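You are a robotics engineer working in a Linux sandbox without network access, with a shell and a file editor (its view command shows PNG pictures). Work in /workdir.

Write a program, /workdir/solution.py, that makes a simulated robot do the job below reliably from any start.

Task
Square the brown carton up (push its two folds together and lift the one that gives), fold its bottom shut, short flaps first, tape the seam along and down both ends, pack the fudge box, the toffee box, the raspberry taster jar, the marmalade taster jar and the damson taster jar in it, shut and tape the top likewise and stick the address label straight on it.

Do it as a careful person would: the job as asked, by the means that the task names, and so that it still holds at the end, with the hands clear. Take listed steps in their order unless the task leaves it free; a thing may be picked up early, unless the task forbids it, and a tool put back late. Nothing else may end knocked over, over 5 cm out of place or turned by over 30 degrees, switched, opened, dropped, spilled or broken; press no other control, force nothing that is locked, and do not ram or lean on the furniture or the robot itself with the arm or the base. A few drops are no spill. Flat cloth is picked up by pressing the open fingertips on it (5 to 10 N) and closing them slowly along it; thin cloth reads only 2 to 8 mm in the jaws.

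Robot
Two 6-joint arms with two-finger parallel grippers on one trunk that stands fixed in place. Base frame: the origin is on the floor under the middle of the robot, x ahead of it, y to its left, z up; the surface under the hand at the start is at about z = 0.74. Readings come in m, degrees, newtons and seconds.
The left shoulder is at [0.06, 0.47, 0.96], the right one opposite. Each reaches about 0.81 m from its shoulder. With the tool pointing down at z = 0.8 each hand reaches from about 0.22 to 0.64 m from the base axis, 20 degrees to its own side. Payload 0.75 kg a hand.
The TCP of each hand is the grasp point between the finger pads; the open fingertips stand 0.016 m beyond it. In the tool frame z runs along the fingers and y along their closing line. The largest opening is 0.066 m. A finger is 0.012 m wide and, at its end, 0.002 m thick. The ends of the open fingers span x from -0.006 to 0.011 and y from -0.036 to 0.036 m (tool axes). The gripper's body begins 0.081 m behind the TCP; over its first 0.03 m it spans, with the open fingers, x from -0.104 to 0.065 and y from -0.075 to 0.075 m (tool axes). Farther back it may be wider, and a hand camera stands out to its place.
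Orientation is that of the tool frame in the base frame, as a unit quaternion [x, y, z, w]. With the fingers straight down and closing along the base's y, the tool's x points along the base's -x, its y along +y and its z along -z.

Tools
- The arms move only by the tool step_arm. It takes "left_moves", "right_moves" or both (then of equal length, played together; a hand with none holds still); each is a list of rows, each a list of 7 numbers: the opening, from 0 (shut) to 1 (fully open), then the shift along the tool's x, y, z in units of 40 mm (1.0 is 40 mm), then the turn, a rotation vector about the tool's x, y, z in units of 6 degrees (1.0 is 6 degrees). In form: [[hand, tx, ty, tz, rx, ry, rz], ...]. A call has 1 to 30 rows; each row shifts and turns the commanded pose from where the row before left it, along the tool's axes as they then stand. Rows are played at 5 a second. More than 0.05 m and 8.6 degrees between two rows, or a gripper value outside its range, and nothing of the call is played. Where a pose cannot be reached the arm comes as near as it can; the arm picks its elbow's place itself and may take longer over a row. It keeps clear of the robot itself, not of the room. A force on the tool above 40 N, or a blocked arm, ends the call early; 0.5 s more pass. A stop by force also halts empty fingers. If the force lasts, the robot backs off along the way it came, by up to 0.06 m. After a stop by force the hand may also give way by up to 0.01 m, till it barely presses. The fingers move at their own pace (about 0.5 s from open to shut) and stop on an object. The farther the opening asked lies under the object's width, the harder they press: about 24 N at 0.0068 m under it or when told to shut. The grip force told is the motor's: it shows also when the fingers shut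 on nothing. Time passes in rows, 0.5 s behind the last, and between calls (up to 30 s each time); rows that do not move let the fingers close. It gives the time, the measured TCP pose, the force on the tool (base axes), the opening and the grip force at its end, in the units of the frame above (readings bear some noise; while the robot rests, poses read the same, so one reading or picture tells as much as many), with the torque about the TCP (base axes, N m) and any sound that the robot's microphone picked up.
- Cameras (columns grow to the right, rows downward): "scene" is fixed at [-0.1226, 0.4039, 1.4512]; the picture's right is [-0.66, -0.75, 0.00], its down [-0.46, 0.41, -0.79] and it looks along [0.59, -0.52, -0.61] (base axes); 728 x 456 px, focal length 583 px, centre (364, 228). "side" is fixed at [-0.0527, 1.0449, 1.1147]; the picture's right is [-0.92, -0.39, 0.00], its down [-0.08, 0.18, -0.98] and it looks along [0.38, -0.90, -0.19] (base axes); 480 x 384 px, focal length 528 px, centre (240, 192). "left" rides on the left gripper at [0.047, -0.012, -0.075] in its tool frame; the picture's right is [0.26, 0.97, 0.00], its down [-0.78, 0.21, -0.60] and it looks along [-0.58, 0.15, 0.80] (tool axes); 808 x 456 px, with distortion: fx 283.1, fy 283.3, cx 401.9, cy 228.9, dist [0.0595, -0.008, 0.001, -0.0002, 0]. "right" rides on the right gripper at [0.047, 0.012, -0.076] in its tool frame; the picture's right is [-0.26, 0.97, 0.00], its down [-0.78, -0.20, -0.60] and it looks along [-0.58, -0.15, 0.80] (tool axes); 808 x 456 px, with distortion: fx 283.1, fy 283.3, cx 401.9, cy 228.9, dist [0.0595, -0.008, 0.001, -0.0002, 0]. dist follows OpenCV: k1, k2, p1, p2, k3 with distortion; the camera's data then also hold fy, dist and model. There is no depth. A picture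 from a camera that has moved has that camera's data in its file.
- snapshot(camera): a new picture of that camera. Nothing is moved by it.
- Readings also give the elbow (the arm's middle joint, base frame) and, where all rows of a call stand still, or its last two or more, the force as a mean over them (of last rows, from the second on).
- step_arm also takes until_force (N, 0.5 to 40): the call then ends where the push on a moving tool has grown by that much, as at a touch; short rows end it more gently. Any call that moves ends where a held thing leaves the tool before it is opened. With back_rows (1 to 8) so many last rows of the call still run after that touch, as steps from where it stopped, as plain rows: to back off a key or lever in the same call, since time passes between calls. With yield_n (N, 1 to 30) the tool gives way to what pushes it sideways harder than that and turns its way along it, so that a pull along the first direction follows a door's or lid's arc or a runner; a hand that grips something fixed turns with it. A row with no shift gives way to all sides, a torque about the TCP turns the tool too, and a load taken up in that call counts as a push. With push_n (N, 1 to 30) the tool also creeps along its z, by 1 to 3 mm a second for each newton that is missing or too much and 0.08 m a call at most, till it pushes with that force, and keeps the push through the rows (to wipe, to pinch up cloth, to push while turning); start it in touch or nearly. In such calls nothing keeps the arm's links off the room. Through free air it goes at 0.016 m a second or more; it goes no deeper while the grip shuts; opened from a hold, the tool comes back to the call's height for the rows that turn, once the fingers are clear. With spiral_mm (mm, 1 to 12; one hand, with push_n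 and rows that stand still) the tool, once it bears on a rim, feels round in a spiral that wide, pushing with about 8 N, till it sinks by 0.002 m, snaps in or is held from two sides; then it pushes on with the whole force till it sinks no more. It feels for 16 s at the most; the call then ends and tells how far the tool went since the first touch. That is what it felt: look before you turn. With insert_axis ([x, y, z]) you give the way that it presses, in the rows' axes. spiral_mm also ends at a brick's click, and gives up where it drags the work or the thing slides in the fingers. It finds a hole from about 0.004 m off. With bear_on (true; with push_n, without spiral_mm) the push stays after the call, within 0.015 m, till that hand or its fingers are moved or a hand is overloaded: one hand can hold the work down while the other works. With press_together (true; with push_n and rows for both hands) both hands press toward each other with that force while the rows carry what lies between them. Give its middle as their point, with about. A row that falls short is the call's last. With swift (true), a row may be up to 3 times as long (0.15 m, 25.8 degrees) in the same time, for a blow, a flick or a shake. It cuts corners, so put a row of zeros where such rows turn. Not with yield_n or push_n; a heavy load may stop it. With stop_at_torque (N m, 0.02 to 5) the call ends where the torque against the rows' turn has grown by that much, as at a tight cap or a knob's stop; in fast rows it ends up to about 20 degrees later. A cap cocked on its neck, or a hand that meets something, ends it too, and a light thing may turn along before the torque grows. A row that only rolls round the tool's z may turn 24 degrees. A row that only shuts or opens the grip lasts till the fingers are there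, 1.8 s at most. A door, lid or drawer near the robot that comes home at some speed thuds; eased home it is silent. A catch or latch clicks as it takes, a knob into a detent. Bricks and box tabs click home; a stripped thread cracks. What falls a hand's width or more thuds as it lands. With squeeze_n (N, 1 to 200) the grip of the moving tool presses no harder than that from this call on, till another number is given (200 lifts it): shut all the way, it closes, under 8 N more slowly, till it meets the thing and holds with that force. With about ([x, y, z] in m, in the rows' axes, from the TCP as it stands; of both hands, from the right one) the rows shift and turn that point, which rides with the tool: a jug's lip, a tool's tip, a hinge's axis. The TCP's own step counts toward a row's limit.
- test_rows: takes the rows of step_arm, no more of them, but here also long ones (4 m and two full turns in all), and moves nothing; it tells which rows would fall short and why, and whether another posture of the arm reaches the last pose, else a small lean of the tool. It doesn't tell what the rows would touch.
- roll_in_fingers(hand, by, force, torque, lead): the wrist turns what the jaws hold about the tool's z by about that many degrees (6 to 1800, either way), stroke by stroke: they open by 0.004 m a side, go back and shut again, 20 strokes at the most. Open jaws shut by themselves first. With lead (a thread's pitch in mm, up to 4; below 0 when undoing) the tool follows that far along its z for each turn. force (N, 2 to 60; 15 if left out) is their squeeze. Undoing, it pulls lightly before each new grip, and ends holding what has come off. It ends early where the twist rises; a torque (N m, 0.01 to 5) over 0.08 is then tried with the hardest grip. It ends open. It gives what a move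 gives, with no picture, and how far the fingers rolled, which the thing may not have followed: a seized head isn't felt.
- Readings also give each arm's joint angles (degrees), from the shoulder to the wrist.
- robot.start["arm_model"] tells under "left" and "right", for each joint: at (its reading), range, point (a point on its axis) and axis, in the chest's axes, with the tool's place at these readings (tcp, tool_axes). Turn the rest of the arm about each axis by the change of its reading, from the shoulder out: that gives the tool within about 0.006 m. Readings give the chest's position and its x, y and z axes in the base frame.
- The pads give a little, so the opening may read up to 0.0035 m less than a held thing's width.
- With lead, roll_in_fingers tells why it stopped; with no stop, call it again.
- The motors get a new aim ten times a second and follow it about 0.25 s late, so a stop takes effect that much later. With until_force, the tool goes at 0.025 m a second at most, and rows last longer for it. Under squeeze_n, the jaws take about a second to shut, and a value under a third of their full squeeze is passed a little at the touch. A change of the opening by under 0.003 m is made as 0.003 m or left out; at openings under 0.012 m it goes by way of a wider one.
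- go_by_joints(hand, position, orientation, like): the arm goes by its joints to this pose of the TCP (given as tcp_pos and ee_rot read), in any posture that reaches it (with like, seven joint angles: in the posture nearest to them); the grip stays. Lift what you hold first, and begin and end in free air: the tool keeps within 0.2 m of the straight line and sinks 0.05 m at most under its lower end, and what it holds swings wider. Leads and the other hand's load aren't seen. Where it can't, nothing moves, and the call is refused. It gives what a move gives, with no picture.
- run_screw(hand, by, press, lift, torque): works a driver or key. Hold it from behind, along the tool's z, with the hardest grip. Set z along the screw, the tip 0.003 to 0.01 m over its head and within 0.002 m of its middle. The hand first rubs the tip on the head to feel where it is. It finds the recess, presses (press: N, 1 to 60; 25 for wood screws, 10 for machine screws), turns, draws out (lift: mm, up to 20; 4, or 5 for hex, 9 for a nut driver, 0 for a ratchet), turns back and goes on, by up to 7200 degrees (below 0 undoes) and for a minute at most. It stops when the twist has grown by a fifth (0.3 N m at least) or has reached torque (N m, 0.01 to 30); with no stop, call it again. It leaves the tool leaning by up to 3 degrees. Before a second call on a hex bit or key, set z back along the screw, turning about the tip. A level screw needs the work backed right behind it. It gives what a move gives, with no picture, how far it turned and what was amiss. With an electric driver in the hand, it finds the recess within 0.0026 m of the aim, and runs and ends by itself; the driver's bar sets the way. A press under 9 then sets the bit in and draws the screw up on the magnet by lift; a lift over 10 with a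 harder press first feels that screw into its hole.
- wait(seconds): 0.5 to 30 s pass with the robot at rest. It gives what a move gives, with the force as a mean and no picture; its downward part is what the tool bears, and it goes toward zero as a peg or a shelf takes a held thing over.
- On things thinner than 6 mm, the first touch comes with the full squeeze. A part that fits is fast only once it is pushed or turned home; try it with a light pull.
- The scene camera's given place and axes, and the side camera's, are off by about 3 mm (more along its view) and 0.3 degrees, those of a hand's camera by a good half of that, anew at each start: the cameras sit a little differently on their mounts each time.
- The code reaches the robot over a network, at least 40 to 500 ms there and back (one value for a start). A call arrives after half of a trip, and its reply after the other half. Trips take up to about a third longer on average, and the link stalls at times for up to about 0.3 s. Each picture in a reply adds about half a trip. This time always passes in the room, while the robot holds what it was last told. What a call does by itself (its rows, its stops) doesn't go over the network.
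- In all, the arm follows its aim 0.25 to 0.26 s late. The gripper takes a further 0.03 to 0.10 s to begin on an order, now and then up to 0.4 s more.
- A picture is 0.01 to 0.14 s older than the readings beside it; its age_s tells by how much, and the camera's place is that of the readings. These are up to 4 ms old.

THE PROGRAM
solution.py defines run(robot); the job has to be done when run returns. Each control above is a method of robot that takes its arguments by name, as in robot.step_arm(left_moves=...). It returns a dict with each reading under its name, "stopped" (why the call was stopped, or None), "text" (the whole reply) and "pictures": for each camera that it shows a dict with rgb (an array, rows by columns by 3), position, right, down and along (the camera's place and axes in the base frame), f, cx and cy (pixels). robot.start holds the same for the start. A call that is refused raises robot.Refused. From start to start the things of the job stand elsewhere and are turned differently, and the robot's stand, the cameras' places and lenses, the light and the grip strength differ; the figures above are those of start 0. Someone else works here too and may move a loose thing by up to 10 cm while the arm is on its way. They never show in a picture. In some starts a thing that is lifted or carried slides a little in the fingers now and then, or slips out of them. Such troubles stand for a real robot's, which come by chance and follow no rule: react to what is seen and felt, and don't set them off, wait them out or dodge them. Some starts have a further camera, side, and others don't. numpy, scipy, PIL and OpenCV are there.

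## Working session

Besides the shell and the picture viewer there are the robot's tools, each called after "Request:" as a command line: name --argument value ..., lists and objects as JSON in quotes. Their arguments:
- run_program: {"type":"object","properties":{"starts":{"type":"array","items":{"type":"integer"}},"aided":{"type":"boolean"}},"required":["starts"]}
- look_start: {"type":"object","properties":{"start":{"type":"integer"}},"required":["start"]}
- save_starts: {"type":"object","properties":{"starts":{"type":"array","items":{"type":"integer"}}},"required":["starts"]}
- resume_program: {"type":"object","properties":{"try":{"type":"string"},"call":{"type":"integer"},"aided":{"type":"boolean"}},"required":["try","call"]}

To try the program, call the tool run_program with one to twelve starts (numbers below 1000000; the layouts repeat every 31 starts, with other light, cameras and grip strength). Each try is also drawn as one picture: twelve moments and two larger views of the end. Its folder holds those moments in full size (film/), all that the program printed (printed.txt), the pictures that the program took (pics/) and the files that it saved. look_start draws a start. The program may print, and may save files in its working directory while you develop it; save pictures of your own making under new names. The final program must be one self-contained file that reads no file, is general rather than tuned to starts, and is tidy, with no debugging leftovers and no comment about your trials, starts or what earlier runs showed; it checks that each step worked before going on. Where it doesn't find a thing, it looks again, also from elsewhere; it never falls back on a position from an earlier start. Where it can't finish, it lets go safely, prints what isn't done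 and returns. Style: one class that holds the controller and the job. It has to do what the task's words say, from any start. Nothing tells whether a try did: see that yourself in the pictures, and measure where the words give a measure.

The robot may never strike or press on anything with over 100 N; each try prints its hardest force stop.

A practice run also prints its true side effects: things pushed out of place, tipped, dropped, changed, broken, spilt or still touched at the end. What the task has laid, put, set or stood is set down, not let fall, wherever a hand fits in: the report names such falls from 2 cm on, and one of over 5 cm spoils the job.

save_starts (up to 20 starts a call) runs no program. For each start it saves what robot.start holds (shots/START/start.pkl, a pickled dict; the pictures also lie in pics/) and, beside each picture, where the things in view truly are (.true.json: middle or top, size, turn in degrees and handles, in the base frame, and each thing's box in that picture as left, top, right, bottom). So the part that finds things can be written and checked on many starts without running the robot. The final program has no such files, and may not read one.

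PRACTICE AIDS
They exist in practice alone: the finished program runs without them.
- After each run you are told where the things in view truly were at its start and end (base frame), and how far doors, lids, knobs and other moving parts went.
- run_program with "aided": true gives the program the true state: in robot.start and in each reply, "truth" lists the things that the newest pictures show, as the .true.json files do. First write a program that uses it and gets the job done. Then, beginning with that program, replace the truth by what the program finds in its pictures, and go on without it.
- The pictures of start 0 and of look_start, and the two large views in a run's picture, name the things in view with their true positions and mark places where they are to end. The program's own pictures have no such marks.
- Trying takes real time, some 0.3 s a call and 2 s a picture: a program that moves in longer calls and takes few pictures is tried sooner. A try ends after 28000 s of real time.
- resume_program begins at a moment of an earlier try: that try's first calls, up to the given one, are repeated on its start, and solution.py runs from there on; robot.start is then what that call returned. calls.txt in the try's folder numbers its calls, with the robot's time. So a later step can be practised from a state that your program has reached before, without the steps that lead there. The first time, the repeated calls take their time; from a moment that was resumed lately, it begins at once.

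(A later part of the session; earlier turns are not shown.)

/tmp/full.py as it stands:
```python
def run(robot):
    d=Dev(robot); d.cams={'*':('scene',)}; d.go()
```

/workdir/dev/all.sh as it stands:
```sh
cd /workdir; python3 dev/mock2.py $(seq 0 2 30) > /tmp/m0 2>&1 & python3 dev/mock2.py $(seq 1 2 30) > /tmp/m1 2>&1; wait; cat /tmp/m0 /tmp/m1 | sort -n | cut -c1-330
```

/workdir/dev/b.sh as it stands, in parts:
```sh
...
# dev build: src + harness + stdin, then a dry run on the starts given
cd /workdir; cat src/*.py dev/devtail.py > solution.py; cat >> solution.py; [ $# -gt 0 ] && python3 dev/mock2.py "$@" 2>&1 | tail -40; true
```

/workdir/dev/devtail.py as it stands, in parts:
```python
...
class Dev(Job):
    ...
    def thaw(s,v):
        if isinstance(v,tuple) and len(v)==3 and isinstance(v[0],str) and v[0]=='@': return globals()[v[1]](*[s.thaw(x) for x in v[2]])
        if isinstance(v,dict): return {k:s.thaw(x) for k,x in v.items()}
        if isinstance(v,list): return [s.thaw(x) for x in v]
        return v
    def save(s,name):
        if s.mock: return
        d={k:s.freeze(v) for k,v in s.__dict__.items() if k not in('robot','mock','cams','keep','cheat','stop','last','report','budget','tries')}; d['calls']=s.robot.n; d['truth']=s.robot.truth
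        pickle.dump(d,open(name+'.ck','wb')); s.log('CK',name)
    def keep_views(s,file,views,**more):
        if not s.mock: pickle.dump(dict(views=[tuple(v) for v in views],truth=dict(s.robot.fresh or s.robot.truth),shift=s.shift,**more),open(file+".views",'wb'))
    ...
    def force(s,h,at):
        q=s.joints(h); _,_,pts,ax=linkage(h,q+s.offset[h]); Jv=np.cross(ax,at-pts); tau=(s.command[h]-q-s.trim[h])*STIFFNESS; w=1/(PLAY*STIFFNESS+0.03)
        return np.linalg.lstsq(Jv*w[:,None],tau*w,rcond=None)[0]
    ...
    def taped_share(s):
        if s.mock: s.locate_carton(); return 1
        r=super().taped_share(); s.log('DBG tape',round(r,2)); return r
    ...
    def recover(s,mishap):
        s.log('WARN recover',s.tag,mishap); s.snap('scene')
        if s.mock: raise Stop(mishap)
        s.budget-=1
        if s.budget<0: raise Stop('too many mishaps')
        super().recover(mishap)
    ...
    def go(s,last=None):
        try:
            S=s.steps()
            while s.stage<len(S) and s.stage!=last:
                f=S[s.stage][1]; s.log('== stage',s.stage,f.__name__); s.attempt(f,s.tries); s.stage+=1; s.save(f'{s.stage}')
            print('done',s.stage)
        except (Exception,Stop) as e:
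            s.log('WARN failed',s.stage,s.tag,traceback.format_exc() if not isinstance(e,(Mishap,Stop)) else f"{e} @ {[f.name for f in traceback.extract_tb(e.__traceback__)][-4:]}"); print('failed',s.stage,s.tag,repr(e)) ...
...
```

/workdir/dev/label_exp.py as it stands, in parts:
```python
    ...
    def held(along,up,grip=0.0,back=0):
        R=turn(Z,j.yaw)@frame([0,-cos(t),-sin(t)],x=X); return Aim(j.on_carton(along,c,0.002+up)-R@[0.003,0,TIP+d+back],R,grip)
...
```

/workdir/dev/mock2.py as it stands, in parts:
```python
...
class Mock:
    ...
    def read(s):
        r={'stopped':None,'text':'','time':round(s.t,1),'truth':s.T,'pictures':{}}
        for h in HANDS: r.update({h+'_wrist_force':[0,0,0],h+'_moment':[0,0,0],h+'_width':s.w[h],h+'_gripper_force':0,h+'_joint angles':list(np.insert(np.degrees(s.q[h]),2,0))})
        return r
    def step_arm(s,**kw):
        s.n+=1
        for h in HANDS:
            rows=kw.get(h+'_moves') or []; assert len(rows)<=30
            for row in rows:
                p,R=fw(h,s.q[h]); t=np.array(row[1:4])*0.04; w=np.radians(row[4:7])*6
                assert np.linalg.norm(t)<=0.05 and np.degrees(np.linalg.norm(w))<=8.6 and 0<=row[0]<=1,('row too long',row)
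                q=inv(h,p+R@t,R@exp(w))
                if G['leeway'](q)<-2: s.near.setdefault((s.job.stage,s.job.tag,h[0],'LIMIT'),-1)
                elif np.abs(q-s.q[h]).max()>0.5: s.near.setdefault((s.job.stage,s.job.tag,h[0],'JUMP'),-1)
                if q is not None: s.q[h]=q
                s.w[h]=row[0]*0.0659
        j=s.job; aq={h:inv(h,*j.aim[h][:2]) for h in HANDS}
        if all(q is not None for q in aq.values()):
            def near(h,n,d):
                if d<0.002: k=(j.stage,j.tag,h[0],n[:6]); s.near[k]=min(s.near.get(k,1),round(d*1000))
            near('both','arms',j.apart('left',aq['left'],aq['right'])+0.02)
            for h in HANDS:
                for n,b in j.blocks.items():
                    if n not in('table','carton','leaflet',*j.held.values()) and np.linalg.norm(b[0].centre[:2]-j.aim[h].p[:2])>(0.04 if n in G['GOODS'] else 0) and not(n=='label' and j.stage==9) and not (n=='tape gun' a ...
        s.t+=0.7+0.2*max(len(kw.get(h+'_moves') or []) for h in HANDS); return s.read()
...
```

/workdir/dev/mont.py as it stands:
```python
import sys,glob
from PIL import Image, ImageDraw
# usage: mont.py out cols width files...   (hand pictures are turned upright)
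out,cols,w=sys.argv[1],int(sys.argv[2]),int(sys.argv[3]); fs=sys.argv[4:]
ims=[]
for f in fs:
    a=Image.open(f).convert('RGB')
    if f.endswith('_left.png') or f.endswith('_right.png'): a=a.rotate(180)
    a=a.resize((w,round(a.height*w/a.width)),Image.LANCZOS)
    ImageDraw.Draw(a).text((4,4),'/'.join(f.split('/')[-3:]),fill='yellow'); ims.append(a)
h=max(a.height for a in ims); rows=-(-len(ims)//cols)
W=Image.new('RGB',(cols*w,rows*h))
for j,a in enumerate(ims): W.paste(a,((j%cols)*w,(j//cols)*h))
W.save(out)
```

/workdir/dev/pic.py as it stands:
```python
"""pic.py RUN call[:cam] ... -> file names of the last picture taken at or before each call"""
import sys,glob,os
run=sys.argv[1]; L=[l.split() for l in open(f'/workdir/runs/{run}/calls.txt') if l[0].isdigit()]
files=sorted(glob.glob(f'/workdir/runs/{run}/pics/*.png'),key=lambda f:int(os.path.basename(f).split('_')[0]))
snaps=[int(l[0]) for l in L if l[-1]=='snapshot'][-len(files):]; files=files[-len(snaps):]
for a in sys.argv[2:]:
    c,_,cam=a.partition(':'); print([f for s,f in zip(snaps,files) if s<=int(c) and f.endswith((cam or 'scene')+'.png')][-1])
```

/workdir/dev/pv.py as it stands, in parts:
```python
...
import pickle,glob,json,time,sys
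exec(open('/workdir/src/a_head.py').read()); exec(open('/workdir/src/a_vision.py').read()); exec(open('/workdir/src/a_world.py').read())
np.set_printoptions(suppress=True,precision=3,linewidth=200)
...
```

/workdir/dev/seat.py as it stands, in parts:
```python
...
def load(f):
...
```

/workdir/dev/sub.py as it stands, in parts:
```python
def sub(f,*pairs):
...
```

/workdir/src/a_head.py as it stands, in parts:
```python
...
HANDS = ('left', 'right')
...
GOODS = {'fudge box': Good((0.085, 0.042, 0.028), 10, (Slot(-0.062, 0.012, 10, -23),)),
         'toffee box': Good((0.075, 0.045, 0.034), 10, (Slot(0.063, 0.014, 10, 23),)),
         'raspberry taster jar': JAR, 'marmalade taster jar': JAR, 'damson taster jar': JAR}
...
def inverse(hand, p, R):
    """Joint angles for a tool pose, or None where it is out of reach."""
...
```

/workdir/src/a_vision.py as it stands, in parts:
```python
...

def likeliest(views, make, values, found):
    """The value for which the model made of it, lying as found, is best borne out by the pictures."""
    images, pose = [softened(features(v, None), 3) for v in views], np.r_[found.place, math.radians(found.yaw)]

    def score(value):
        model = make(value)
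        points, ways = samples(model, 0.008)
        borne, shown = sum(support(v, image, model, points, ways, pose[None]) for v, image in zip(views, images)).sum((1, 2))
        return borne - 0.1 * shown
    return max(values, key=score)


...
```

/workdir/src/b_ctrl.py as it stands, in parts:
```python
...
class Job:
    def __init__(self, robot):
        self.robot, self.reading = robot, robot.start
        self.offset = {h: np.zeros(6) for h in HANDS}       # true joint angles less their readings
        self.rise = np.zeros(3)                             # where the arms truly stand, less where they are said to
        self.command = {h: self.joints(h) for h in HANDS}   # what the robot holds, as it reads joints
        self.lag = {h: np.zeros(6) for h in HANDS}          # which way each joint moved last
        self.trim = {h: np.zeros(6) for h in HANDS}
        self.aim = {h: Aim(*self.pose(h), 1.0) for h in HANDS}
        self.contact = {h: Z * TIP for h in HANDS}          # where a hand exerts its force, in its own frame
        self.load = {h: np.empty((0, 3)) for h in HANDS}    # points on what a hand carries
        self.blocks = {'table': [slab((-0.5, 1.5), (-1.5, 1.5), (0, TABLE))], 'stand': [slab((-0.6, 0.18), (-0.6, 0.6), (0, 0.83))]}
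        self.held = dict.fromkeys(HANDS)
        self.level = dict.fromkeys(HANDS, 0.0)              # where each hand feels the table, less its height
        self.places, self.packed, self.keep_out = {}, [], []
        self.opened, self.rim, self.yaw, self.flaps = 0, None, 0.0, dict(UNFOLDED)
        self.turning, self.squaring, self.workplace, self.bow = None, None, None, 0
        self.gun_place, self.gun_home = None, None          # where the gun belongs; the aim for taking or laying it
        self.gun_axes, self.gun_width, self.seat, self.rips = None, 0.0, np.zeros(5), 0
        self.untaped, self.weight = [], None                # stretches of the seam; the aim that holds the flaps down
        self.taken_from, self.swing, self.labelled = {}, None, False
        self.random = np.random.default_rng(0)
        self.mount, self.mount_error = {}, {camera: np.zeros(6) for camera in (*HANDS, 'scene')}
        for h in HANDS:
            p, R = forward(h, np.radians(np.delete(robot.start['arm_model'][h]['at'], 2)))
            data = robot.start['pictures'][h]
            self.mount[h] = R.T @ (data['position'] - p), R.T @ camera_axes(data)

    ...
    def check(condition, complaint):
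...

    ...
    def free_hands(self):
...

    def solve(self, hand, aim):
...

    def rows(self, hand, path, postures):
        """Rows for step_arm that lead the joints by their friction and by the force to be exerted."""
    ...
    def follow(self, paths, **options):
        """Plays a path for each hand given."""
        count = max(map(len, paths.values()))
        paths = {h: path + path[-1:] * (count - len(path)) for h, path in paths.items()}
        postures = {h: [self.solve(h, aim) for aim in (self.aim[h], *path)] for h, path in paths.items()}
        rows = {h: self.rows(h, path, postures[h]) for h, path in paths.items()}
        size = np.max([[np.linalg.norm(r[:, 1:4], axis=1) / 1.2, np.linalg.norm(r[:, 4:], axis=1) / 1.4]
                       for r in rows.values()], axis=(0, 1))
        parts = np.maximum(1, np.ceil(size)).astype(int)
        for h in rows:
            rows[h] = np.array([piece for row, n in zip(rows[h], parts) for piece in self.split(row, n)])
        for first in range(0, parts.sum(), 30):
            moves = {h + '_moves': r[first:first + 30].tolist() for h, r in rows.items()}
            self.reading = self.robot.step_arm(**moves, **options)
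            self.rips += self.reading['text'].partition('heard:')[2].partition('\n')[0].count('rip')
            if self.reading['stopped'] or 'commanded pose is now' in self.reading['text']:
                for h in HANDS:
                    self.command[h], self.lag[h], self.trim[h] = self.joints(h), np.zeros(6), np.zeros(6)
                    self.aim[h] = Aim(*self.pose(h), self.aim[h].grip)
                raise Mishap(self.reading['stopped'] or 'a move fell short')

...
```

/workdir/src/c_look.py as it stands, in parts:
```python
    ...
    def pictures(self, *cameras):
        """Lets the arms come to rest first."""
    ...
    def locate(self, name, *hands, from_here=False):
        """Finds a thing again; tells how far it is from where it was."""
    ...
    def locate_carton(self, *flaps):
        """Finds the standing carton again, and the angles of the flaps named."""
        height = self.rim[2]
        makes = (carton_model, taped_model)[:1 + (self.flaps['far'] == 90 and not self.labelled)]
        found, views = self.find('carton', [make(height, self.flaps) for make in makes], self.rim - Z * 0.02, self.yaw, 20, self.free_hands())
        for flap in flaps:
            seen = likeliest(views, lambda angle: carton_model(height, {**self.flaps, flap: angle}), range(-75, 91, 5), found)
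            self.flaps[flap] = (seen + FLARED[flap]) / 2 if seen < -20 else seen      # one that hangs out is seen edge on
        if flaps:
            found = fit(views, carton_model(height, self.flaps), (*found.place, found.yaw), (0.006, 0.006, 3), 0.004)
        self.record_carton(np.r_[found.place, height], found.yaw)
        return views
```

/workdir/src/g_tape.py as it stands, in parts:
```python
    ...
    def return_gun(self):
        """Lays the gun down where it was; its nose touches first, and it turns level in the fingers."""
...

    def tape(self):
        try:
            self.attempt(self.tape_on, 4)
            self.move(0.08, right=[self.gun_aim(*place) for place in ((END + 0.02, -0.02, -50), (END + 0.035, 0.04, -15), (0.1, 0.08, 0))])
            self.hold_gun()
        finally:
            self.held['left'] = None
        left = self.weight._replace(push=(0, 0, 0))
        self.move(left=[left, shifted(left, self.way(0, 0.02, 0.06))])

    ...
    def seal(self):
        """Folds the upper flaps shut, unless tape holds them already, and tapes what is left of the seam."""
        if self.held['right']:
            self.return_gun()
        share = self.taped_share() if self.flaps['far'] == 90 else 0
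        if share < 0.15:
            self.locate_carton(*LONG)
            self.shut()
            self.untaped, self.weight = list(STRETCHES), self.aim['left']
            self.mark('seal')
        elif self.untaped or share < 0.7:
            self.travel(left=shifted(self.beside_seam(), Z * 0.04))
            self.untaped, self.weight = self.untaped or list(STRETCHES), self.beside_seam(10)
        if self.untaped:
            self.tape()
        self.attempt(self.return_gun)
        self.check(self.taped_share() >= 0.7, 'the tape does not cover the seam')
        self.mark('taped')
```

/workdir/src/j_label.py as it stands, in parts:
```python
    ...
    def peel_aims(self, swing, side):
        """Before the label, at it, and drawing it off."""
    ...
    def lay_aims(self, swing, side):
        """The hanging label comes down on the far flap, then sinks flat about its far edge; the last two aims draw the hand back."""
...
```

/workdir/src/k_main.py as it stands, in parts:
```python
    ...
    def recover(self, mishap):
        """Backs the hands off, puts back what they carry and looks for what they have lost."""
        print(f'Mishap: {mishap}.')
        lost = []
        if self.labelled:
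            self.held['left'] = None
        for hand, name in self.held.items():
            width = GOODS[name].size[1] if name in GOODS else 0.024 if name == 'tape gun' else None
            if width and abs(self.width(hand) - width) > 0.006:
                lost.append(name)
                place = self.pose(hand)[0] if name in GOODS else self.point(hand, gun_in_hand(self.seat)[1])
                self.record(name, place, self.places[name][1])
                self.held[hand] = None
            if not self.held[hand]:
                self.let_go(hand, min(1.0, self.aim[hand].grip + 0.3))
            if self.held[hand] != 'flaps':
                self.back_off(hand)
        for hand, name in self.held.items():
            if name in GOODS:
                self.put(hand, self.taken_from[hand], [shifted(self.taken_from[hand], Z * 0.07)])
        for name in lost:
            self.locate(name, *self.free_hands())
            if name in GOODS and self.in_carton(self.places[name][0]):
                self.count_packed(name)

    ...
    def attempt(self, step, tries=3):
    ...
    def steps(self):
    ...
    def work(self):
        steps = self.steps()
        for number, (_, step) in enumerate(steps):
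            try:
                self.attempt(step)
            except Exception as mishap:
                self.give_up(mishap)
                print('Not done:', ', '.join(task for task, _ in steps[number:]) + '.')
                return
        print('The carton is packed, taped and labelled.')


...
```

View /workdir/pics/a.png

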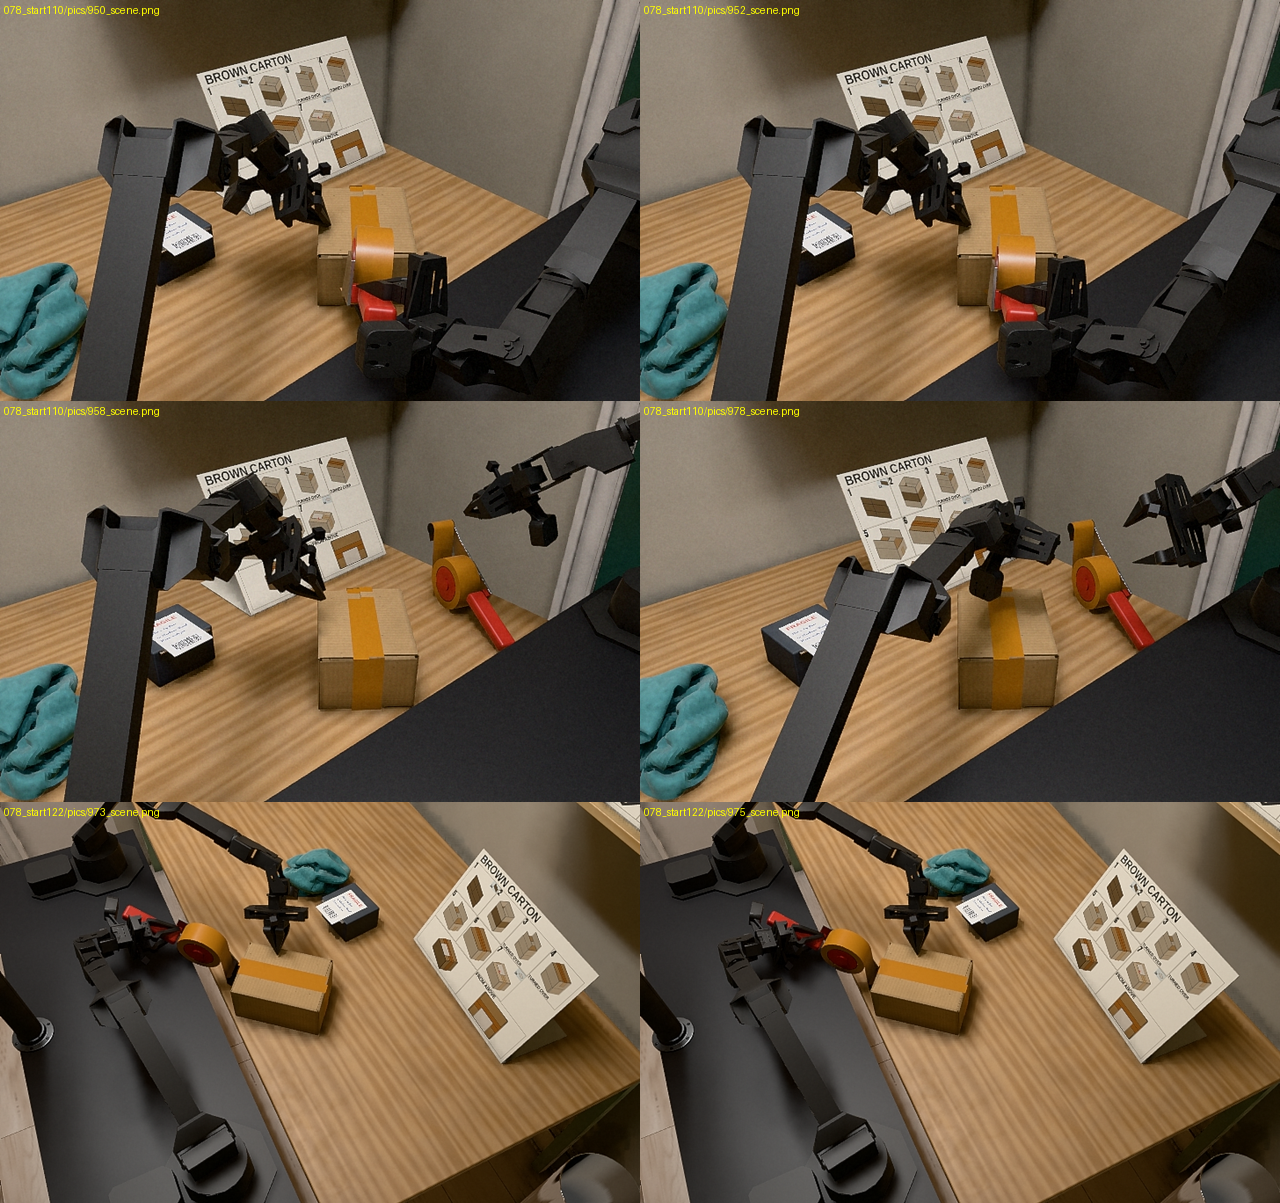

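```bash
cd /workdir; cat > /tmp/e.py <<'EOF'
exec(open('dev/sub.py').read())
sub('src/b_ctrl.py','''        """Plays a path for each hand given."""''','''        """Plays a path for each hand given; a stretched arm goes slowly, since its own friction reads as a large force."""''',
'''        size = np.max([[np.linalg.norm(r[:, 1:4], axis=1) / 1.2, np.linalg.norm(r[:, 4:], axis=1) / 1.4]
                       for r in rows.values()], axis=(0, 1))
''','''        size = np.max([[np.linalg.norm(rows[h][:, 1:4], axis=1) / 1.2, np.linalg.norm(rows[h][:, 4:], axis=1) / 1.4,
                        np.abs(np.diff(q, axis=0)[:, 1:3]).max(1) / np.interp(np.minimum(q[1:], q[:-1])[:, 2], [1.0, 1.4], [0.035, 0.16])]
                       for h, q in postures.items()], axis=(0, 1))
''','''postures = {h: [self.solve(h, aim) for aim in (self.aim[h], *path)] for h, path in paths.items()}''','''postures = {h: np.array([self.solve(h, aim) for aim in (self.aim[h], *path)]) for h, path in paths.items()}''',
'''self.taken_from, self.swing, self.labelled = {}, None, False''','''self.taken_from, self.swing, self.labelled, self.undone = {}, None, False, []''')
sub('src/a_vision.py','''def likeliest(views, make, values, found):
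    """The value for which the model made of it, lying as found, is best borne out by the pictures."""''','''def likeliest(views, make, values, found, doubt=lambda value: 0):
    """The value for which the model made of it, lying as found, is best borne out by the pictures."""''','return borne - 0.1 * shown','return borne - 0.1 * shown - doubt(value)')
sub('src/c_look.py','''range(-75, 91, 5), found)
''','''range(-75, 91, 5), found,
                             lambda angle: min(abs(angle - self.flaps[flap]) / 10, 4))
''')
sub('src/k_main.py','''            self.locate(name, *self.free_hands())
            if name in GOODS''','''            with contextlib.suppress(Mishap):
                self.locate(name, *self.free_hands())
            if name in GOODS''','''                print('Not done:', ', '.join(task for task, _ in steps[number:]) + '.')
                return
        print('The carton is packed, taped and labelled.')''','''                self.undone += [task for task, _ in steps[number:]]
                break
        print(f"Not done: {', '.join(self.undone)}." if self.undone else 'The carton is packed, taped and labelled.')''')
sub('src/g_tape.py','''    def tape(self):''','''    def put_gun_away(self):
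        """If it has fallen so that it cannot be taken up again, the rest of the job goes on without it."""
        try:
            if self.held['right'] or np.linalg.norm(self.places['tape gun'][0] - self.gun_place[0]) > 0.03:
                self.attempt(self.return_gun)
        except Mishap as mishap:
            self.recover(mishap)
            self.check(not self.held['right'], 'the tape gun cannot be laid down')
            self.undone = ['laying the tape gun back']

    def tape(self):''','''        if self.held['right']:
            self.return_gun()
        share''','''        if self.held['right']:
            self.put_gun_away()
        share''','''        self.attempt(self.return_gun)
        self.check(self.taped_share()''','''        self.put_gun_away()
        self.check(self.taped_share()''')
sub('dev/mock2.py',"                if q is not None: s.q[h]=q\n","                if q is not None: s.q[h]=q\n                if q is not None and q[2]<0.85 and os.environ.get('ELB'): k=(s.job.stage,s.job.tag[:7],h[0],'e'); s.near[k]=min(s.near.get(k,99),round(np.degrees(q[2])))\n")
sub('dev/devtail.py',"        if s.mock: return\n        for h in HANDS: o+=","        if s.mock: return\n        for h in HANDS:\n            F=np.linalg.norm(s.reading[h+'_wrist_force']); o+=f' F{h[0]}{F:.0f}'*(F>27)\n        for h in HANDS: o+=","print('done',s.stage)","print('done',s.stage,*s.undone)")
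EOF
python3 /tmp/e.py; export OMP_NUM_THREADS=1 OPENBLAS_NUM_THREADS=1; sh dev/b.sh < /tmp/full.py; ELB=1 sh dev/all.sh > /dev/null; cat /tmp/m[01] | sort -n | sed -E "s/DBG touches[^}]*\}//g; s/DBG drag [^]]*\]//g; s/dragged [a-z]* . [^ ]* [^ ]*//g; s/DBG label [^]]*\] 0.0//; s/ +/ /g" | cut -c1-330
```

```text
0 done 11 1022 s swing 0 1 0.75 carries 3 1/set/l/e43 4/shifted/r/e29 4/creased/r/e38 5/taped/r/e44 6/astride/l/e46 6/bent fl/l/e29 7/picked/r/e35 7/set/r/e39 7/packed/r/e42 7/picked/l/e31 7/set/l/e31 7/packed/l/e34 8/packed/l/e45
1 done 11 1069 s swing 0 1 0.75 carries 5 1/picked/r/e44 4/shifted/r/e29 4/creased/r/e38 5/taped/r/e44 6/astride/l/e46 6/bent fl/l/e29 7/picked/r/e36 7/set/r/e39 7/packed/r/e42 7/picked/l/e31 7/set/l/e31 7/packed/l/e34 8/packed/l/e45
2 done 11 1035 s swing -50 -1 0.2 carries 4 4/shifted/r/e29 4/creased/r/e38 5/taped/r/e44 6/astride/l/e46 6/bent fl/l/e29 7/picked/r/e35 7/set/r/e39 7/packed/r/e42 7/picked/l/e31 7/set/l/e31 7/packed/l/e34 8/packed/l/e45
3 done 11 1064 s swing 20 1 0.67 carries 5 1/set/l/e48 4/shifted/r/e29 4/creased/r/e38 5/taped/r/e44 6/astride/l/e46 6/bent fl/l/e29 7/picked/r/e29 7/set/r/e39 7/packed/r/e42 7/picked/l/e31 7/set/l/e31 7/packed/l/e34 8/packed/l/e45
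4 done 11 1032 s swing 0 1 0.75 carries 3 1/set/l/e43 4/shifted/r/e29 4/creased/r/e38 5/taped/r/e44 6/astride/l/e46 6/bent fl/l/e29 7/picked/r/e31 7/set/r/e39 7/packed/r/e42 7/picked/l/e31 7/set/l/e31 7/packed/l/e34 8/packed/l/e45
5 done 11 1042 s swing 0 1 0.67 carries 4 1/set/l/e43 4/shifted/r/e29 4/creased/r/e38 5/taped/r/e44 6/astride/l/e46 6/bent fl/l/e29 7/picked/r/e36 7/set/r/e39 7/packed/r/e42 7/picked/l/e31 7/set/l/e31 7/packed/l/e34 8/packed/l/e45
6 done 11 1073 s DBG nudged 0.03 swing 10 1 0.71 carries 5 4/shifted/r/e29 4/creased/r/e38 5/taped/r/e44 6/astride/l/e46 6/bent fl/l/e29 7/picked/r/e32 7/set/r/e39 7/packed/r/e42 7/picked/l/e31 7/set/l/e31 7/packed/l/e34 8/packed/l/e45
7 done 11 1046 s swing 0 1 0.62 carries 4 4/shifted/r/e29 4/creased/r/e38 5/taped/r/e44 6/astride/l/e46 6/bent fl/l/e29 7/bent fl/r/e48 7/picked/r/e32 7/set/r/e39 7/packed/r/e42 7/picked/l/e30 7/set/l/e31 7/packed/l/e34 8/packed/l/e45
8 done 11 1056 s swing 20 1 0.67 carries 3 1/set/l/e47 4/shifted/r/e29 4/creased/r/e38 5/taped/r/e44 6/astride/l/e46 6/bent fl/l/e29 7/bent fl/r/e47 7/picked/r/e31 7/set/r/e39 7/packed/r/e41 7/picked/l/e29 7/set/l/e31 7/packed/l/e34 8/packed/l/e45
9 done 11 1089 s swing 0 1 0.75 carries 5 4/shifted/r/e29 4/creased/r/e38 5/taped/r/e44 6/astride/l/e46 6/bent fl/l/e29 7/picked/r/e37 7/set/r/e39 7/packed/r/e42 7/picked/l/e31 7/set/l/e31 7/packed/l/e34 8/packed/l/e45
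10 done 11 1058 s swing 0 1 0.75 carries 4 4/shifted/r/e29 4/creased/r/e38 5/taped/r/e44 6/astride/l/e46 6/bent fl/l/e29 7/picked/r/e29 7/set/r/e39 7/packed/r/e42 7/picked/l/e31 7/set/l/e31 7/packed/l/e34 8/packed/l/e45
11 done 11 1113 s DBG nudged 0.03 swing -40 -1 0.49 carries 6 1/picked/l/e39 4/shifted/r/e29 4/creased/r/e38 5/taped/r/e44 6/astride/l/e46 6/bent fl/l/e29 7/picked/l/e31 7/set/l/e31 7/packed/l/e34 7/packed/r/e42 7/picked/r/e39 7/set/r/e39 8/packed/l/e45
12 done 11 1080 s swing 0 1 0.75 carries 4 4/shifted/r/e29 4/creased/r/e38 5/taped/r/e44 6/astride/l/e46 6/bent fl/l/e29 7/picked/l/e31 7/set/l/e31 7/packed/l/e34 7/packed/r/e42 7/picked/r/e39 7/set/r/e39 8/packed/l/e45
13 done 11 1093 s swing 0 1 0.75 carries 5 1/set/l/fudge -1 4/shifted/r/e29 4/creased/r/e38 5/taped/r/e44 6/astride/l/e46 6/bent fl/l/e29 7/picked/l/e26 7/set/l/e31 7/packed/l/e34 7/picked/r/e36 7/set/r/e39 7/packed/r/e42 8/packed/l/e45
14 done 11 1060 s swing 0 1 0.53 carries 4 1/set/l/e47 4/shifted/r/e29 4/creased/r/e38 5/taped/r/e44 6/astride/l/e46 6/bent fl/l/e29 7/picked/r/e32 7/set/r/e39 7/packed/r/e42 7/picked/l/e25 7/set/l/e31 7/packed/l/e34 8/packed/l/e45
15 done 11 1059 s swing 0 1 0.75 carries 4 1/set/l/e44 4/shifted/r/e29 4/creased/r/e38 5/taped/r/e44 6/astride/l/e46 6/bent fl/l/e29 7/picked/l/e31 7/set/l/e31 7/packed/l/e34 7/packed/r/e42 7/picked/r/e31 7/set/r/e39 8/packed/l/e45
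16 done 11 1094 s swing 0 1 0.75 carries 5 4/shifted/r/e29 4/creased/r/e38 5/taped/r/e44 6/astride/l/e46 6/bent fl/l/e29 7/picked/l/e26 7/set/l/e31 7/packed/l/e34 7/picked/r/e36 7/set/r/e39 7/packed/r/e42 8/packed/l/e45
17 done 11 1085 s swing 0 1 0.75 carries 5 4/shifted/r/e29 4/creased/r/e38 5/taped/r/e44 6/astride/l/e46 6/bent fl/l/e29 7/picked/r/e39 7/set/r/e39 7/packed/r/e41 7/picked/l/e29 7/set/l/e31 7/packed/l/e34 8/packed/l/e45
18 done 11 1052 s swing -30 -1 0.51 carries 3 1/set/l/e47 4/shifted/r/e29 4/creased/r/e38 5/taped/r/e44 6/astride/l/e46 6/bent fl/l/e29 7/picked/r/e29 7/set/r/e39 7/packed/r/e42 7/picked/l/e31 7/set/l/e31 7/packed/l/e34 8/packed/l/e45
19 done 11 1137 s swing 0 1 0.75 carries 7 1/set/l/e43 1/set/r/fudge -1 4/shifted/r/e29 4/creased/r/e38 5/taped/r/e44 6/astride/l/e46 6/bent fl/l/e29 7/picked/l/e31 7/set/l/e31 7/packed/l/e34 8/packed/l/e45
20 done 11 1051 s swing 0 1 0.75 carries 3 4/shifted/r/e29 4/creased/r/e38 5/taped/r/e44 6/astride/l/e46 6/bent fl/l/e29 7/picked/l/e26 7/set/l/e31 7/packed/l/e34 7/packed/r/e42 7/picked/r/e34 7/set/r/e39 8/packed/l/e45
21 done 11 1086 s swing 0 1 0.75 carries 5 4/shifted/r/e29 4/creased/r/e38 5/taped/r/e44 6/astride/l/e46 6/bent fl/l/e29 7/picked/l/e31 7/set/l/e31 7/packed/l/e34 7/picked/r/e36 7/set/r/e39 7/packed/r/e42 8/packed/l/e45
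22 done 11 1030 s swing 0 1 0.75 carries 3 1/set/l/e46 1/picked/l/e48 4/shifted/r/e29 4/creased/r/e38 5/taped/r/e44 6/astride/l/e46 6/bent fl/l/e29 7/picked/r/e33 7/set/r/e39 7/packed/r/e36 7/picked/l/e31 7/set/l/e31 7/packed/l/e34 8/packed/l/e45
23 done 11 1022 s swing 0 1 0.61 carries 2 1/set/l/e42 4/shifted/r/e29 4/creased/r/e38 5/taped/r/e44 6/astride/l/e46 6/bent fl/l/e29 7/bent fl/r/e46 7/picked/r/e39 7/set/r/e39 7/packed/r/e42 7/picked/l/e28 7/set/l/e31 7/packed/l/e34 8/packed/l/e45
24 done 11 1082 s swing 0 1 0.75 carries 4 1/set/l/e48 4/shifted/r/e29 4/creased/r/e38 5/taped/r/e44 6/astride/l/e46 6/bent fl/l/e29 7/picked/r/e34 7/set/r/e39 7/packed/r/e42 7/picked/l/e31 7/set/l/e31 7/packed/l/e34 8/packed/l/e45
25 done 11 1101 s swing -40 -1 0.49 carries 6 1/set/r/e49 4/shifted/r/e29 4/creased/r/e38 5/taped/r/e44 6/astride/l/e46 6/bent fl/l/e29 7/picked/r/e26 7/set/r/e39 7/packed/r/e42 7/picked/l/e27 7/set/l/e31 7/packed/l/e34 8/packed/l/e45
26 done 11 1039 s swing 0 1 0.75 carries 4 1/set/l/e45 4/shifted/r/e29 4/creased/r/e38 5/taped/r/e44 6/astride/l/e46 6/bent fl/l/e29 7/picked/l/e31 7/set/l/e31 7/packed/l/e34 7/packed/r/e42 7/picked/r/e38 7/set/r/e39 8/packed/l/e45
27 done 11 1058 s DBG nudged 0.03 swing -50 -1 0.03 carries 4 1/set/l/e48 4/shifted/r/e29 4/creased/r/e38 5/taped/r/e44 6/astride/l/e46 6/bent fl/l/e29 7/picked/r/e33 7/set/r/e39 7/packed/r/e42 7/picked/l/e31 7/set/l/e31 7/packed/l/e34 8/packed/l/e45
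28 done 11 1077 s swing 0 1 0.75 carries 5 1/picked/l/e45 1/set/l/e48 4/shifted/r/e29 4/creased/r/e38 5/taped/r/e44 6/astride/l/e46 6/bent fl/l/e29 7/picked/l/e31 7/set/l/e31 7/packed/l/e34 7/picked/r/e36 7/set/r/e39 7/packed/r/e42 8/packed/l/e45
29 done 11 1063 s swing 0 1 0.71 carries 5 1/set/l/e46 1/picked/r/e46 4/shifted/r/e29 4/creased/r/e38 5/taped/r/e44 6/astride/l/e46 6/bent fl/l/e29 7/picked/r/e34 7/set/r/e34 7/packed/r/e42 7/picked/l/e31 7/set/l/e31 7/packed/l/e34 8/packed/r/e37 8/packed/l/e47
30 done 11 1070 s swing 0 1 0.75 carries 4 1/set/l/e43 4/shifted/r/e29 4/creased/r/e38 5/taped/r/e44 6/astride/l/e46 6/bent fl/l/e29 7/picked/r/e29 7/set/r/e39 7/packed/r/e42 7/picked/l/e31 7/set/l/e31 7/packed/l/e34 8/packed/l/e45
```

```bash
cd /workdir; awk '$1>=925' runs/078_start138/log.txt | cut -c1-150; awk '$1>=926 && $1<=934' runs/078_start138/calls.txt | tr '\n' ';'; cat > /tmp/q.py <<'EOF'
exec(''.join(open(f'/workdir/src/{f}').read() for f in sorted(__import__('os').listdir('/workdir/src')) if f.endswith('.py')))
exec(open('/workdir/dev/devtail.py').read())
import glob
for run in sorted(glob.glob('/workdir/runs/07[78]_*/10.ck')):
    d=pickle.load(open(run,'rb')); j=Job.__new__(Dev)
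    for k,v in d.items(): setattr(j,k,j.thaw(v))
    print(run[14:-6],j.swing,*[np.degrees(inverse('left',a.p,a.R)).round().astype(int) for a in (j.peel_aims(*j.swing)[2],j.lay_aims(*j.swing)[-3])])
EOF
python3 /tmp/q.py;  python3 dev/mont.py pics/a.png 2 640 $(python3 dev/pic.py 078_start138 931 933)
```

```text
925 1302s find carton standing moved[-1,0] q[0.23 1.   0.96] err[2,-2] -0.0
925 1302s swing -30 -1 0.52
931 1318s at label l[571,64,820] b[-1,-1,1] w36.8 r[274,-223,996] b[3,4,7] | bt=90 fb=90 ft=90 lt=90 rt=90 w=88 c[414,-33,792] y-40 t90 
932 1318s    ! stopped in row 1 (left hand): the force on the tool passed its limit at 40 N (the readings are from after the stop); the commanded pose
932 1319s WARN recover at label stopped in row 1 (left hand): the force on the tool passed its limit at 40 N (the readings are from after the stop); t
941 1329s find label  moved[0,2] q[0.58 0.99 1.75] err[1,0] -0.2
946 1332s find carton standing moved[0,0] q[0.22 1.   0.94] err[3,-2] 0.4
946 1332s swing -30 -1 0.5
953 1344s at label l[570,65,821] b[0,0,-1] w36.8 r[277,-219,1000] b[-1,-1,3] | bt=90 fb=90 ft=90 lt=90 rt=90 w=88 c[414,-33,792] y-40 t90 
956 1350s peeled l[503,48,928] b[0,0,2] r[277,-219,1000] b[-1,-1,3] | bt=90 fb=90 ft=90 lt=90 w=88 rt=90 c[414,-33,792] y-40 t90 
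964 1370s laid l[366,-42,854] b[0,-1,1] r[278,-219,999] b[-1,-1,4] | bt=90 fb=90 ft=90 lb=90 lt=90 w=88 rt=90 c[414,-33,792] y-40 t90 
976 1406s labelled l[366,390,1083] b[0,-2,-4] w15.9 r[357,-40,898] b[-1,1,8] w45.8 | bt=90 fb=90 ft=90 lb=90 lt=90 w=88 rt=90 c[414,-32,792] y-40 t90 
981 1410s find carton standing moved[-1,1] q[0.3  0.   0.96] err[2,-2] -0.2
985 1412s find address l  moved[-1,3] q[0.56 0.96 2.6 ] err[-1,0] 0.2
985 1412s DBG label [2. 3.] 0.4
985 1412s CK 10
985 1412s == stage 10 withdraw
986 1416s CK 11
926 1311.4 s step_arm;927 1313.8 s step_arm;928 1315.2 s step_arm;929 1316.2 s step_arm;930 1317.6 s step_arm;931 1317.6 s snapshot;932 1318.6 s step_arm;933 1318.7 s snapshot;934 1320.1 s step_arm;077_start100 (0, 1) [ 51  57  62 -72  55  16] [  69   34  102 -114   27   42]
077_start103 (0, 1) [ 51  39 100 -98  41  41] [  68   33  102 -117   26   44]
077_start104 (-40, -1) [  50   48   88 -145   27  -96] [ 56  37 103 139  32 -42]
077_start109 (0, 1) [ 47  53  70 -71  62  24] [  68   34  101 -117   26   43]
077_start117 (0, 1) [ 45  40  98 -99  40  40] [  68   33  103 -119   26   45]
077_start118 (-40, -1) [  49   53   76 -109   34 -122] [ 48  37 102 118  40 -31]
077_start93 (0, 1) [ 49  55  67 -79  42  15] [  70   31  106 -114   30   45]
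077_start97 (0, 1) [ 49  55  66 -78  42  14] [  68   33  102 -116   27   44]
078_start111 (-30, -1) [  41   47   87 -120   29 -118] [ 52  35 104 136  29 -43]
078_start114 (0, 1) [ 45  44  90 -82  52  34] [  68   34  102 -117   26   44]
078_start115 (0, 1) [ 54  50  77 -72  62  28] [  67   34  101 -119   25   45]
078_start116 (0, 1) [ 53  58  59 -71  54  14] [  69   34  101 -115   27   43]
078_start119 (0, 1) [ 53  49  79 -80  50  26] [  69   34  101 -115   27   42]
078_start123 (0, 1) [ 49  54  68 -79  42  16] [  69   34  101 -113   28   41]
078_start138 (-30, -1) [  46   46   88 -123   28 -115] [ 52  34 106 137  29 -45]
078_start151 (-50, -1) [  46   62   60 -159   14  -85] [ 50  41  97 119  43 -28]
```

View /workdir/pics/a.png

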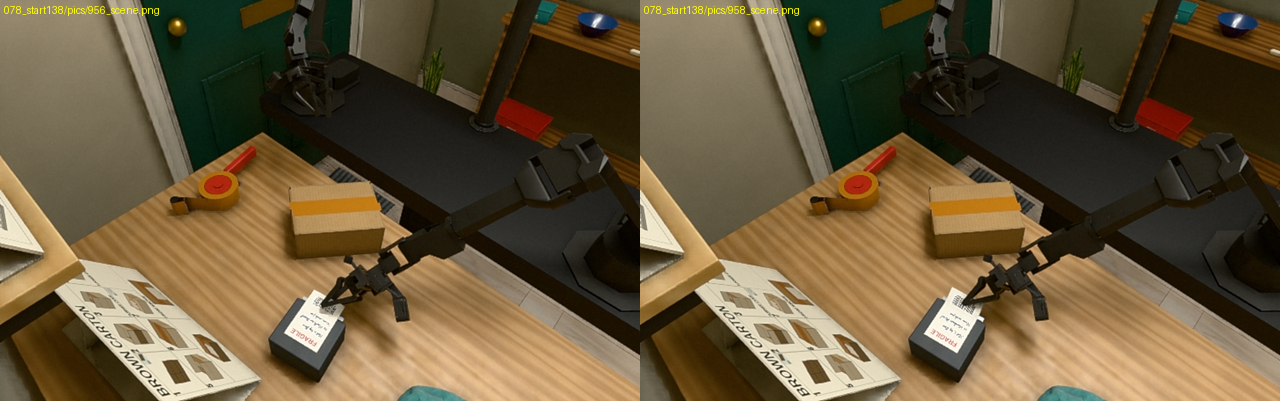

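```bash
cd /workdir; sed -n 1,60p src/a_vision.py; sed -n 1,100p src/c_look.py; cat src/i_pack.py
```

```text
def camera_axes(data):
    return Rotation.from_matrix(np.column_stack([data['right'], data['down'], data['along']])).as_matrix()


def project(view, points):
    """Pixel and depth of each point."""
    x, y, depth = np.tensordot(view.axes.T.astype(np.float32), (points - view.position).astype(np.float32), (1, -1))
    x, y = (np.clip(v / np.maximum(depth, 1e-3), -50, 50) for v in (x, y))
    (k1, k2, p1, p2, _), ((fx, _, cx), (_, fy, cy), _) = view.distortion.tolist(), view.lens.tolist()
    square = np.minimum(x * x + y * y, 3.0)
    bulge = 1 + square * (k1 + k2 * square) + 2 * (x * p2 + y * p1)
    return np.stack([(x * bulge + square * p2) * fx + cx, (y * bulge + square * p1) * fy + cy], -1), depth


def match_features(views):
    """For features seen in two views: the two views' numbers, and the rays in each camera's own frame."""
    sift, found = cv2.SIFT_create(1200, contrastThreshold=0.012), []
    for view in views:
        keys, marks = sift.detectAndCompute(cv2.cvtColor(view.rgb, cv2.COLOR_RGB2GRAY), view.clear)
        xy = cv2.undistortPoints(cv2.KeyPoint_convert(keys)[:, None], view.lens, view.distortion)[:, 0]
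        found.append((xy, np.sqrt(marks / marks.sum(1, keepdims=True))))
    rows = []
    for (i, (a, marks)), (j, (b, others)) in itertools.combinations(enumerate(found), 2):
        pairs = np.array([[*a[m.queryIdx], 1, *b[m.trainIdx], 1, i, j] for m, n in cv2.BFMatcher().knnMatch(marks, others, k=2)
                          if m.distance < 0.72 * n.distance])
        if len(pairs) >= 12:
            agree = cv2.findEssentialMat(pairs[:, 0:2], pairs[:, 3:5], np.eye(3), cv2.RANSAC, 0.999, 0.004)[1]
            if agree is not None and agree.sum() >= 10:
                rows += list(pairs[agree[:, 0] > 0][::1 + agree.sum() // 80])
    rows = np.array(rows).reshape(-1, 8)
    rays = [ray / np.linalg.norm(ray, axis=1, keepdims=True) for ray in (rows[:, 0:3], rows[:, 3:6])]
    return rows[:, 6].astype(int), rows[:, 7].astype(int), rays


def features(view, colour):
    """For each pixel: the way an edge runs (as cosine and sine of twice its angle), whether it has the colour, and 1.

    All four are zero where an arm is in the way."""
    rgb = cv2.GaussianBlur(view.rgb.astype(np.float32), (0, 0), 0.8)
    image = cv2.transform(cv2.log(rgb + 15), 2.5 * np.eye(3) - 0.5)
    gx, gy = (cv2.Sobel(image, -1, dx, 1 - dx, scale=1 / 8) for dx in (1, 0))
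    xx, yy, xy = (cv2.transform(product, np.ones((1, 3))) for product in (gx * gx, gy * gy, gx * gy))
    strength = xx + yy + EDGE ** 2
    tinted = np.zeros_like(strength)
    if colour:
        hue, saturation, value = cv2.split(cv2.cvtColor(rgb / 255, cv2.COLOR_RGB2HSV))
        tinted = np.clip(np.minimum(saturation - colour.saturation[0], colour.saturation[1] - saturation) / 0.12 + 0.5, 0, 1)
        tinted *= (np.abs((hue - colour.hue + 180) % 360 - 180) <= colour.tolerance) & (value > colour.value)
    return cv2.merge([layer * view.clear for layer in ((yy - xx) / strength, -2 * xy / strength, tinted, np.ones_like(tinted))])


def softened(image, size):
    """Features for a search in steps of so many pixels. Only edges count that stand out from the grain round them."""
    shrink = max(1, int(size / 2.5))
    soft = cv2.resize(image, None, fx=1 / shrink, fy=1 / shrink, interpolation=cv2.INTER_AREA)
    soft = cv2.GaussianBlur(soft, (0, 0), max(0.8, 0.56 * size / shrink))
    cosine, sine, tinted, shown = cv2.split(soft)
    window, gain = (1 + 2 * round((7 + 2 * size) / shrink),) * 2, max(1.0, float(size) / 5)

    # ---------------------------------------------------------------- looking

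    def look(self, camera):
        """A new picture, with the arms masked out."""
        data = self.robot.snapshot(camera=camera)['pictures'][camera]
        lens = np.array([[data['f'], 0, data['cx']], [0, data.get('fy', data['f']), data['cy']], [0, 0, 1]])
        place = np.array(data['position']), camera_axes(data)
        if camera in HANDS:
            position, axes = self.mount[camera]
            R = place[1] @ axes.T
            place = inverse(camera, place[0] - R @ position, R)
            place = self.joints(camera) if place is None else place
        view = View(camera, data['rgb'], lens, np.array(data.get('dist', np.zeros(5)), float), place,
                    *self.camera_pose(camera, place), None)
        return view._replace(clear=self.unhidden(view))

    def camera_pose(self, camera, place):
        """A camera's true position and axes, from its given place or from its arm's joint readings."""
        error = self.mount_error[camera]
        if camera not in HANDS:
            return exp(error[3:]) @ (place[0] + error[:3]), exp(error[3:]) @ place[1]
        (p, R), (position, axes) = forward(camera, place + self.offset[camera]), self.mount[camera]
        return p + R @ (position + error[:3]) + self.rise, R @ exp(error[3:]) @ axes

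    def unhidden(self, view):
        """The pixels that no arm covers."""
        clear = np.ones(view.rgb.shape[:2], np.uint8)
        for hand in HANDS:
            (p, R), joints = self.pose(hand), linkage(hand, self.joints(hand) + self.offset[hand])[2]
            parts = [p + part @ R.T for part in finger_shapes(self.width(hand)) + [self.load[hand]]]
            if hand != view.camera:
                cube = shell(*[(-0.04, 0.04)] * 3, 1)
                parts += [p + part @ R.T for part in HAND_PARTS]
                parts += [np.vstack([a + (b - a) * t + cube for t in np.linspace(0, 1, 6)])
                          for a, b in ((joints[1], joints[2]), (joints[2], joints[3]))]
            for part in parts:
                pixels, depth = project(view, part)
                if (depth > 0.01).sum() > 2:
                    cv2.fillConvexPoly(clear, cv2.convexHull(pixels[depth > 0.01].astype(np.int32)), 0)
        return cv2.erode(clear, np.ones((15, 15), np.uint8))

    def pictures(self, *cameras):
        """Lets the arms come to rest first."""
        self.follow({h: [self.aim[h]] for h in HANDS if h in cameras})
        return [self.look(camera) for camera in cameras]

    def survey(self, swing):
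        """Pictures of the table from many postures, by the hands' cameras and by the fixed one."""
        views, overviews = [], []
        for number, posture in enumerate(np.radians(np.add(SURVEY, [swing, 0, 0, 0, 0, 2 * swing]))):
            self.travel(**{h: Aim(*forward(h, posture + self.offset[h]), 1.0) for h in HANDS})
            views += self.pictures(*HANDS)
            if number % 4 == 0:
                overviews.append(self.look('scene'))
        return views, overviews

    def calibrate(self, views):
        """Finds the joint offsets and camera mounts with which the rays to matched features meet."""
        first, second, rays = match_features(views)
        if len(first) < 300:
            raise Mishap('the cameras show too little to calibrate the arms')

        def misses(x):
            for h, values in zip(HANDS, x.reshape(2, 12)):
                self.offset[h], self.mount_error[h] = values[:6] * JOINT_ERROR, values[6:] * MOUNT_ERROR
            positions, axes = map(np.array, zip(*(self.camera_pose(v.camera, v.place) for v in views)))
            a, b = (np.einsum('nij,nj->ni', axes[index], ray) for index, ray in zip((first, second), rays))
            u, w = (np.cross(positions[second] - positions[first], ray) for ray in (a, b))
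            return np.r_[(u * b).sum(1) / np.sqrt((u * u + w * w).sum(1)) * 283, x * 0.5]
        x = np.zeros(24)
        for pixels in (10, 3, 1, 0.5):
            x = least_squares(misses, x, loss='cauchy', f_scale=pixels, max_nfev=12).x
        if np.median(np.abs(misses(x))) > 0.6:
            raise Mishap('the pictures do not agree with the arms')
        return self.corrected(views)

    def corrected(self, views):
        """Brings the hands' aims and their pictures' places into line with a new calibration."""
        self.aim = {h: Aim(*self.pose(h), 1.0) for h in HANDS}
        return [v._replace(**dict(zip(('position', 'axes'), self.camera_pose(v.camera, v.place)))) for v in views]

    def study(self):
        """Calibrates the arms and finds the things; it looks again from other postures where that fails."""
        self.blocks['unknown'] = [slab((0.25, 0.75), (-0.6, 0.6), (TABLE, 0.86)), slab((0.69, 1), (-0.7, 0.7), (TABLE, 1.1))]
        views, overviews = self.survey(self.random.uniform(-8, 0) if self.offset['left'].any() else 0)
        views = self.calibrate(views)
        self.search(views, GOODS)
        views = self.find_level(views)
        self.search(views, ('tape gun', 'label', 'carton'))
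        self.map_table(views)
        self.align_scene(overviews)
        del self.blocks['unknown']

    def search(self, views, names):
        for name in names:
            found = fit(views, MODELS[name], (0.47, 0, 0), (0.25, 0.55, TURNS[name]), 0.022 if name == 'carton' else 0.016)
            self.debug('DBG search', name, np.round(found[2:5], 2))
            self.check(believed(found), f'the {name} is nowhere to be seen')
            self.record(name, found.place, found.yaw)

    # ---------------------------------------------------------------- packing

    def pack_next(self):
        """The boxes go in first. The hand enters midway between the short flaps and leans to bring a box to the end."""
        due = [name for name in self.unpacked() if GOODS[name] is not JAR] or self.unpacked()
        if not due:
            return
        if all(map(self.hard_to_pack, due)):
            self.arrange(lambda name: name in due and all(map(self.hard_to_pack, due)))
        self.locate_carton()
        grasps = {name: self.packing_grasp(name, *self.places[name]) for name in due}
        name = max(due, key=lambda name: grasps[name].ease)
        hand, (along, across, tilt, lean), (_, width, height) = grasps[name].hand, self.slot(name), GOODS[name].size
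        self.pick(name, hand, tilt)
        middle = self.upright_aim(self.on_carton(0 if lean else along, across, -0.035), self.yaw, tilt, 0.0)
        R = turn(self.way(0, 1, 0), lean) @ middle.R
        tips = self.on_carton(along, across, FLOOR + (height - HOLD) * cos(lean) + width / 2 * abs(sin(lean)))
        self.put(hand, Aim(tips - R @ [0.003, 0, TIP], R, 0.0), [self.above(hand, middle, up) for up in (0.14, 0.09, 0.04, 0)])
        self.count_packed(name)
        self.mark('packed')

    def in_carton(self, place):
        return self.rim is not None and (np.abs((place - self.rim[:2]) @ turn(Z, self.yaw)[:2, :2]) < [WIDTH / 2, LENGTH / 2]).all()

    def count_packed(self, name):
        self.packed.append(name)
        del self.blocks[name]
```

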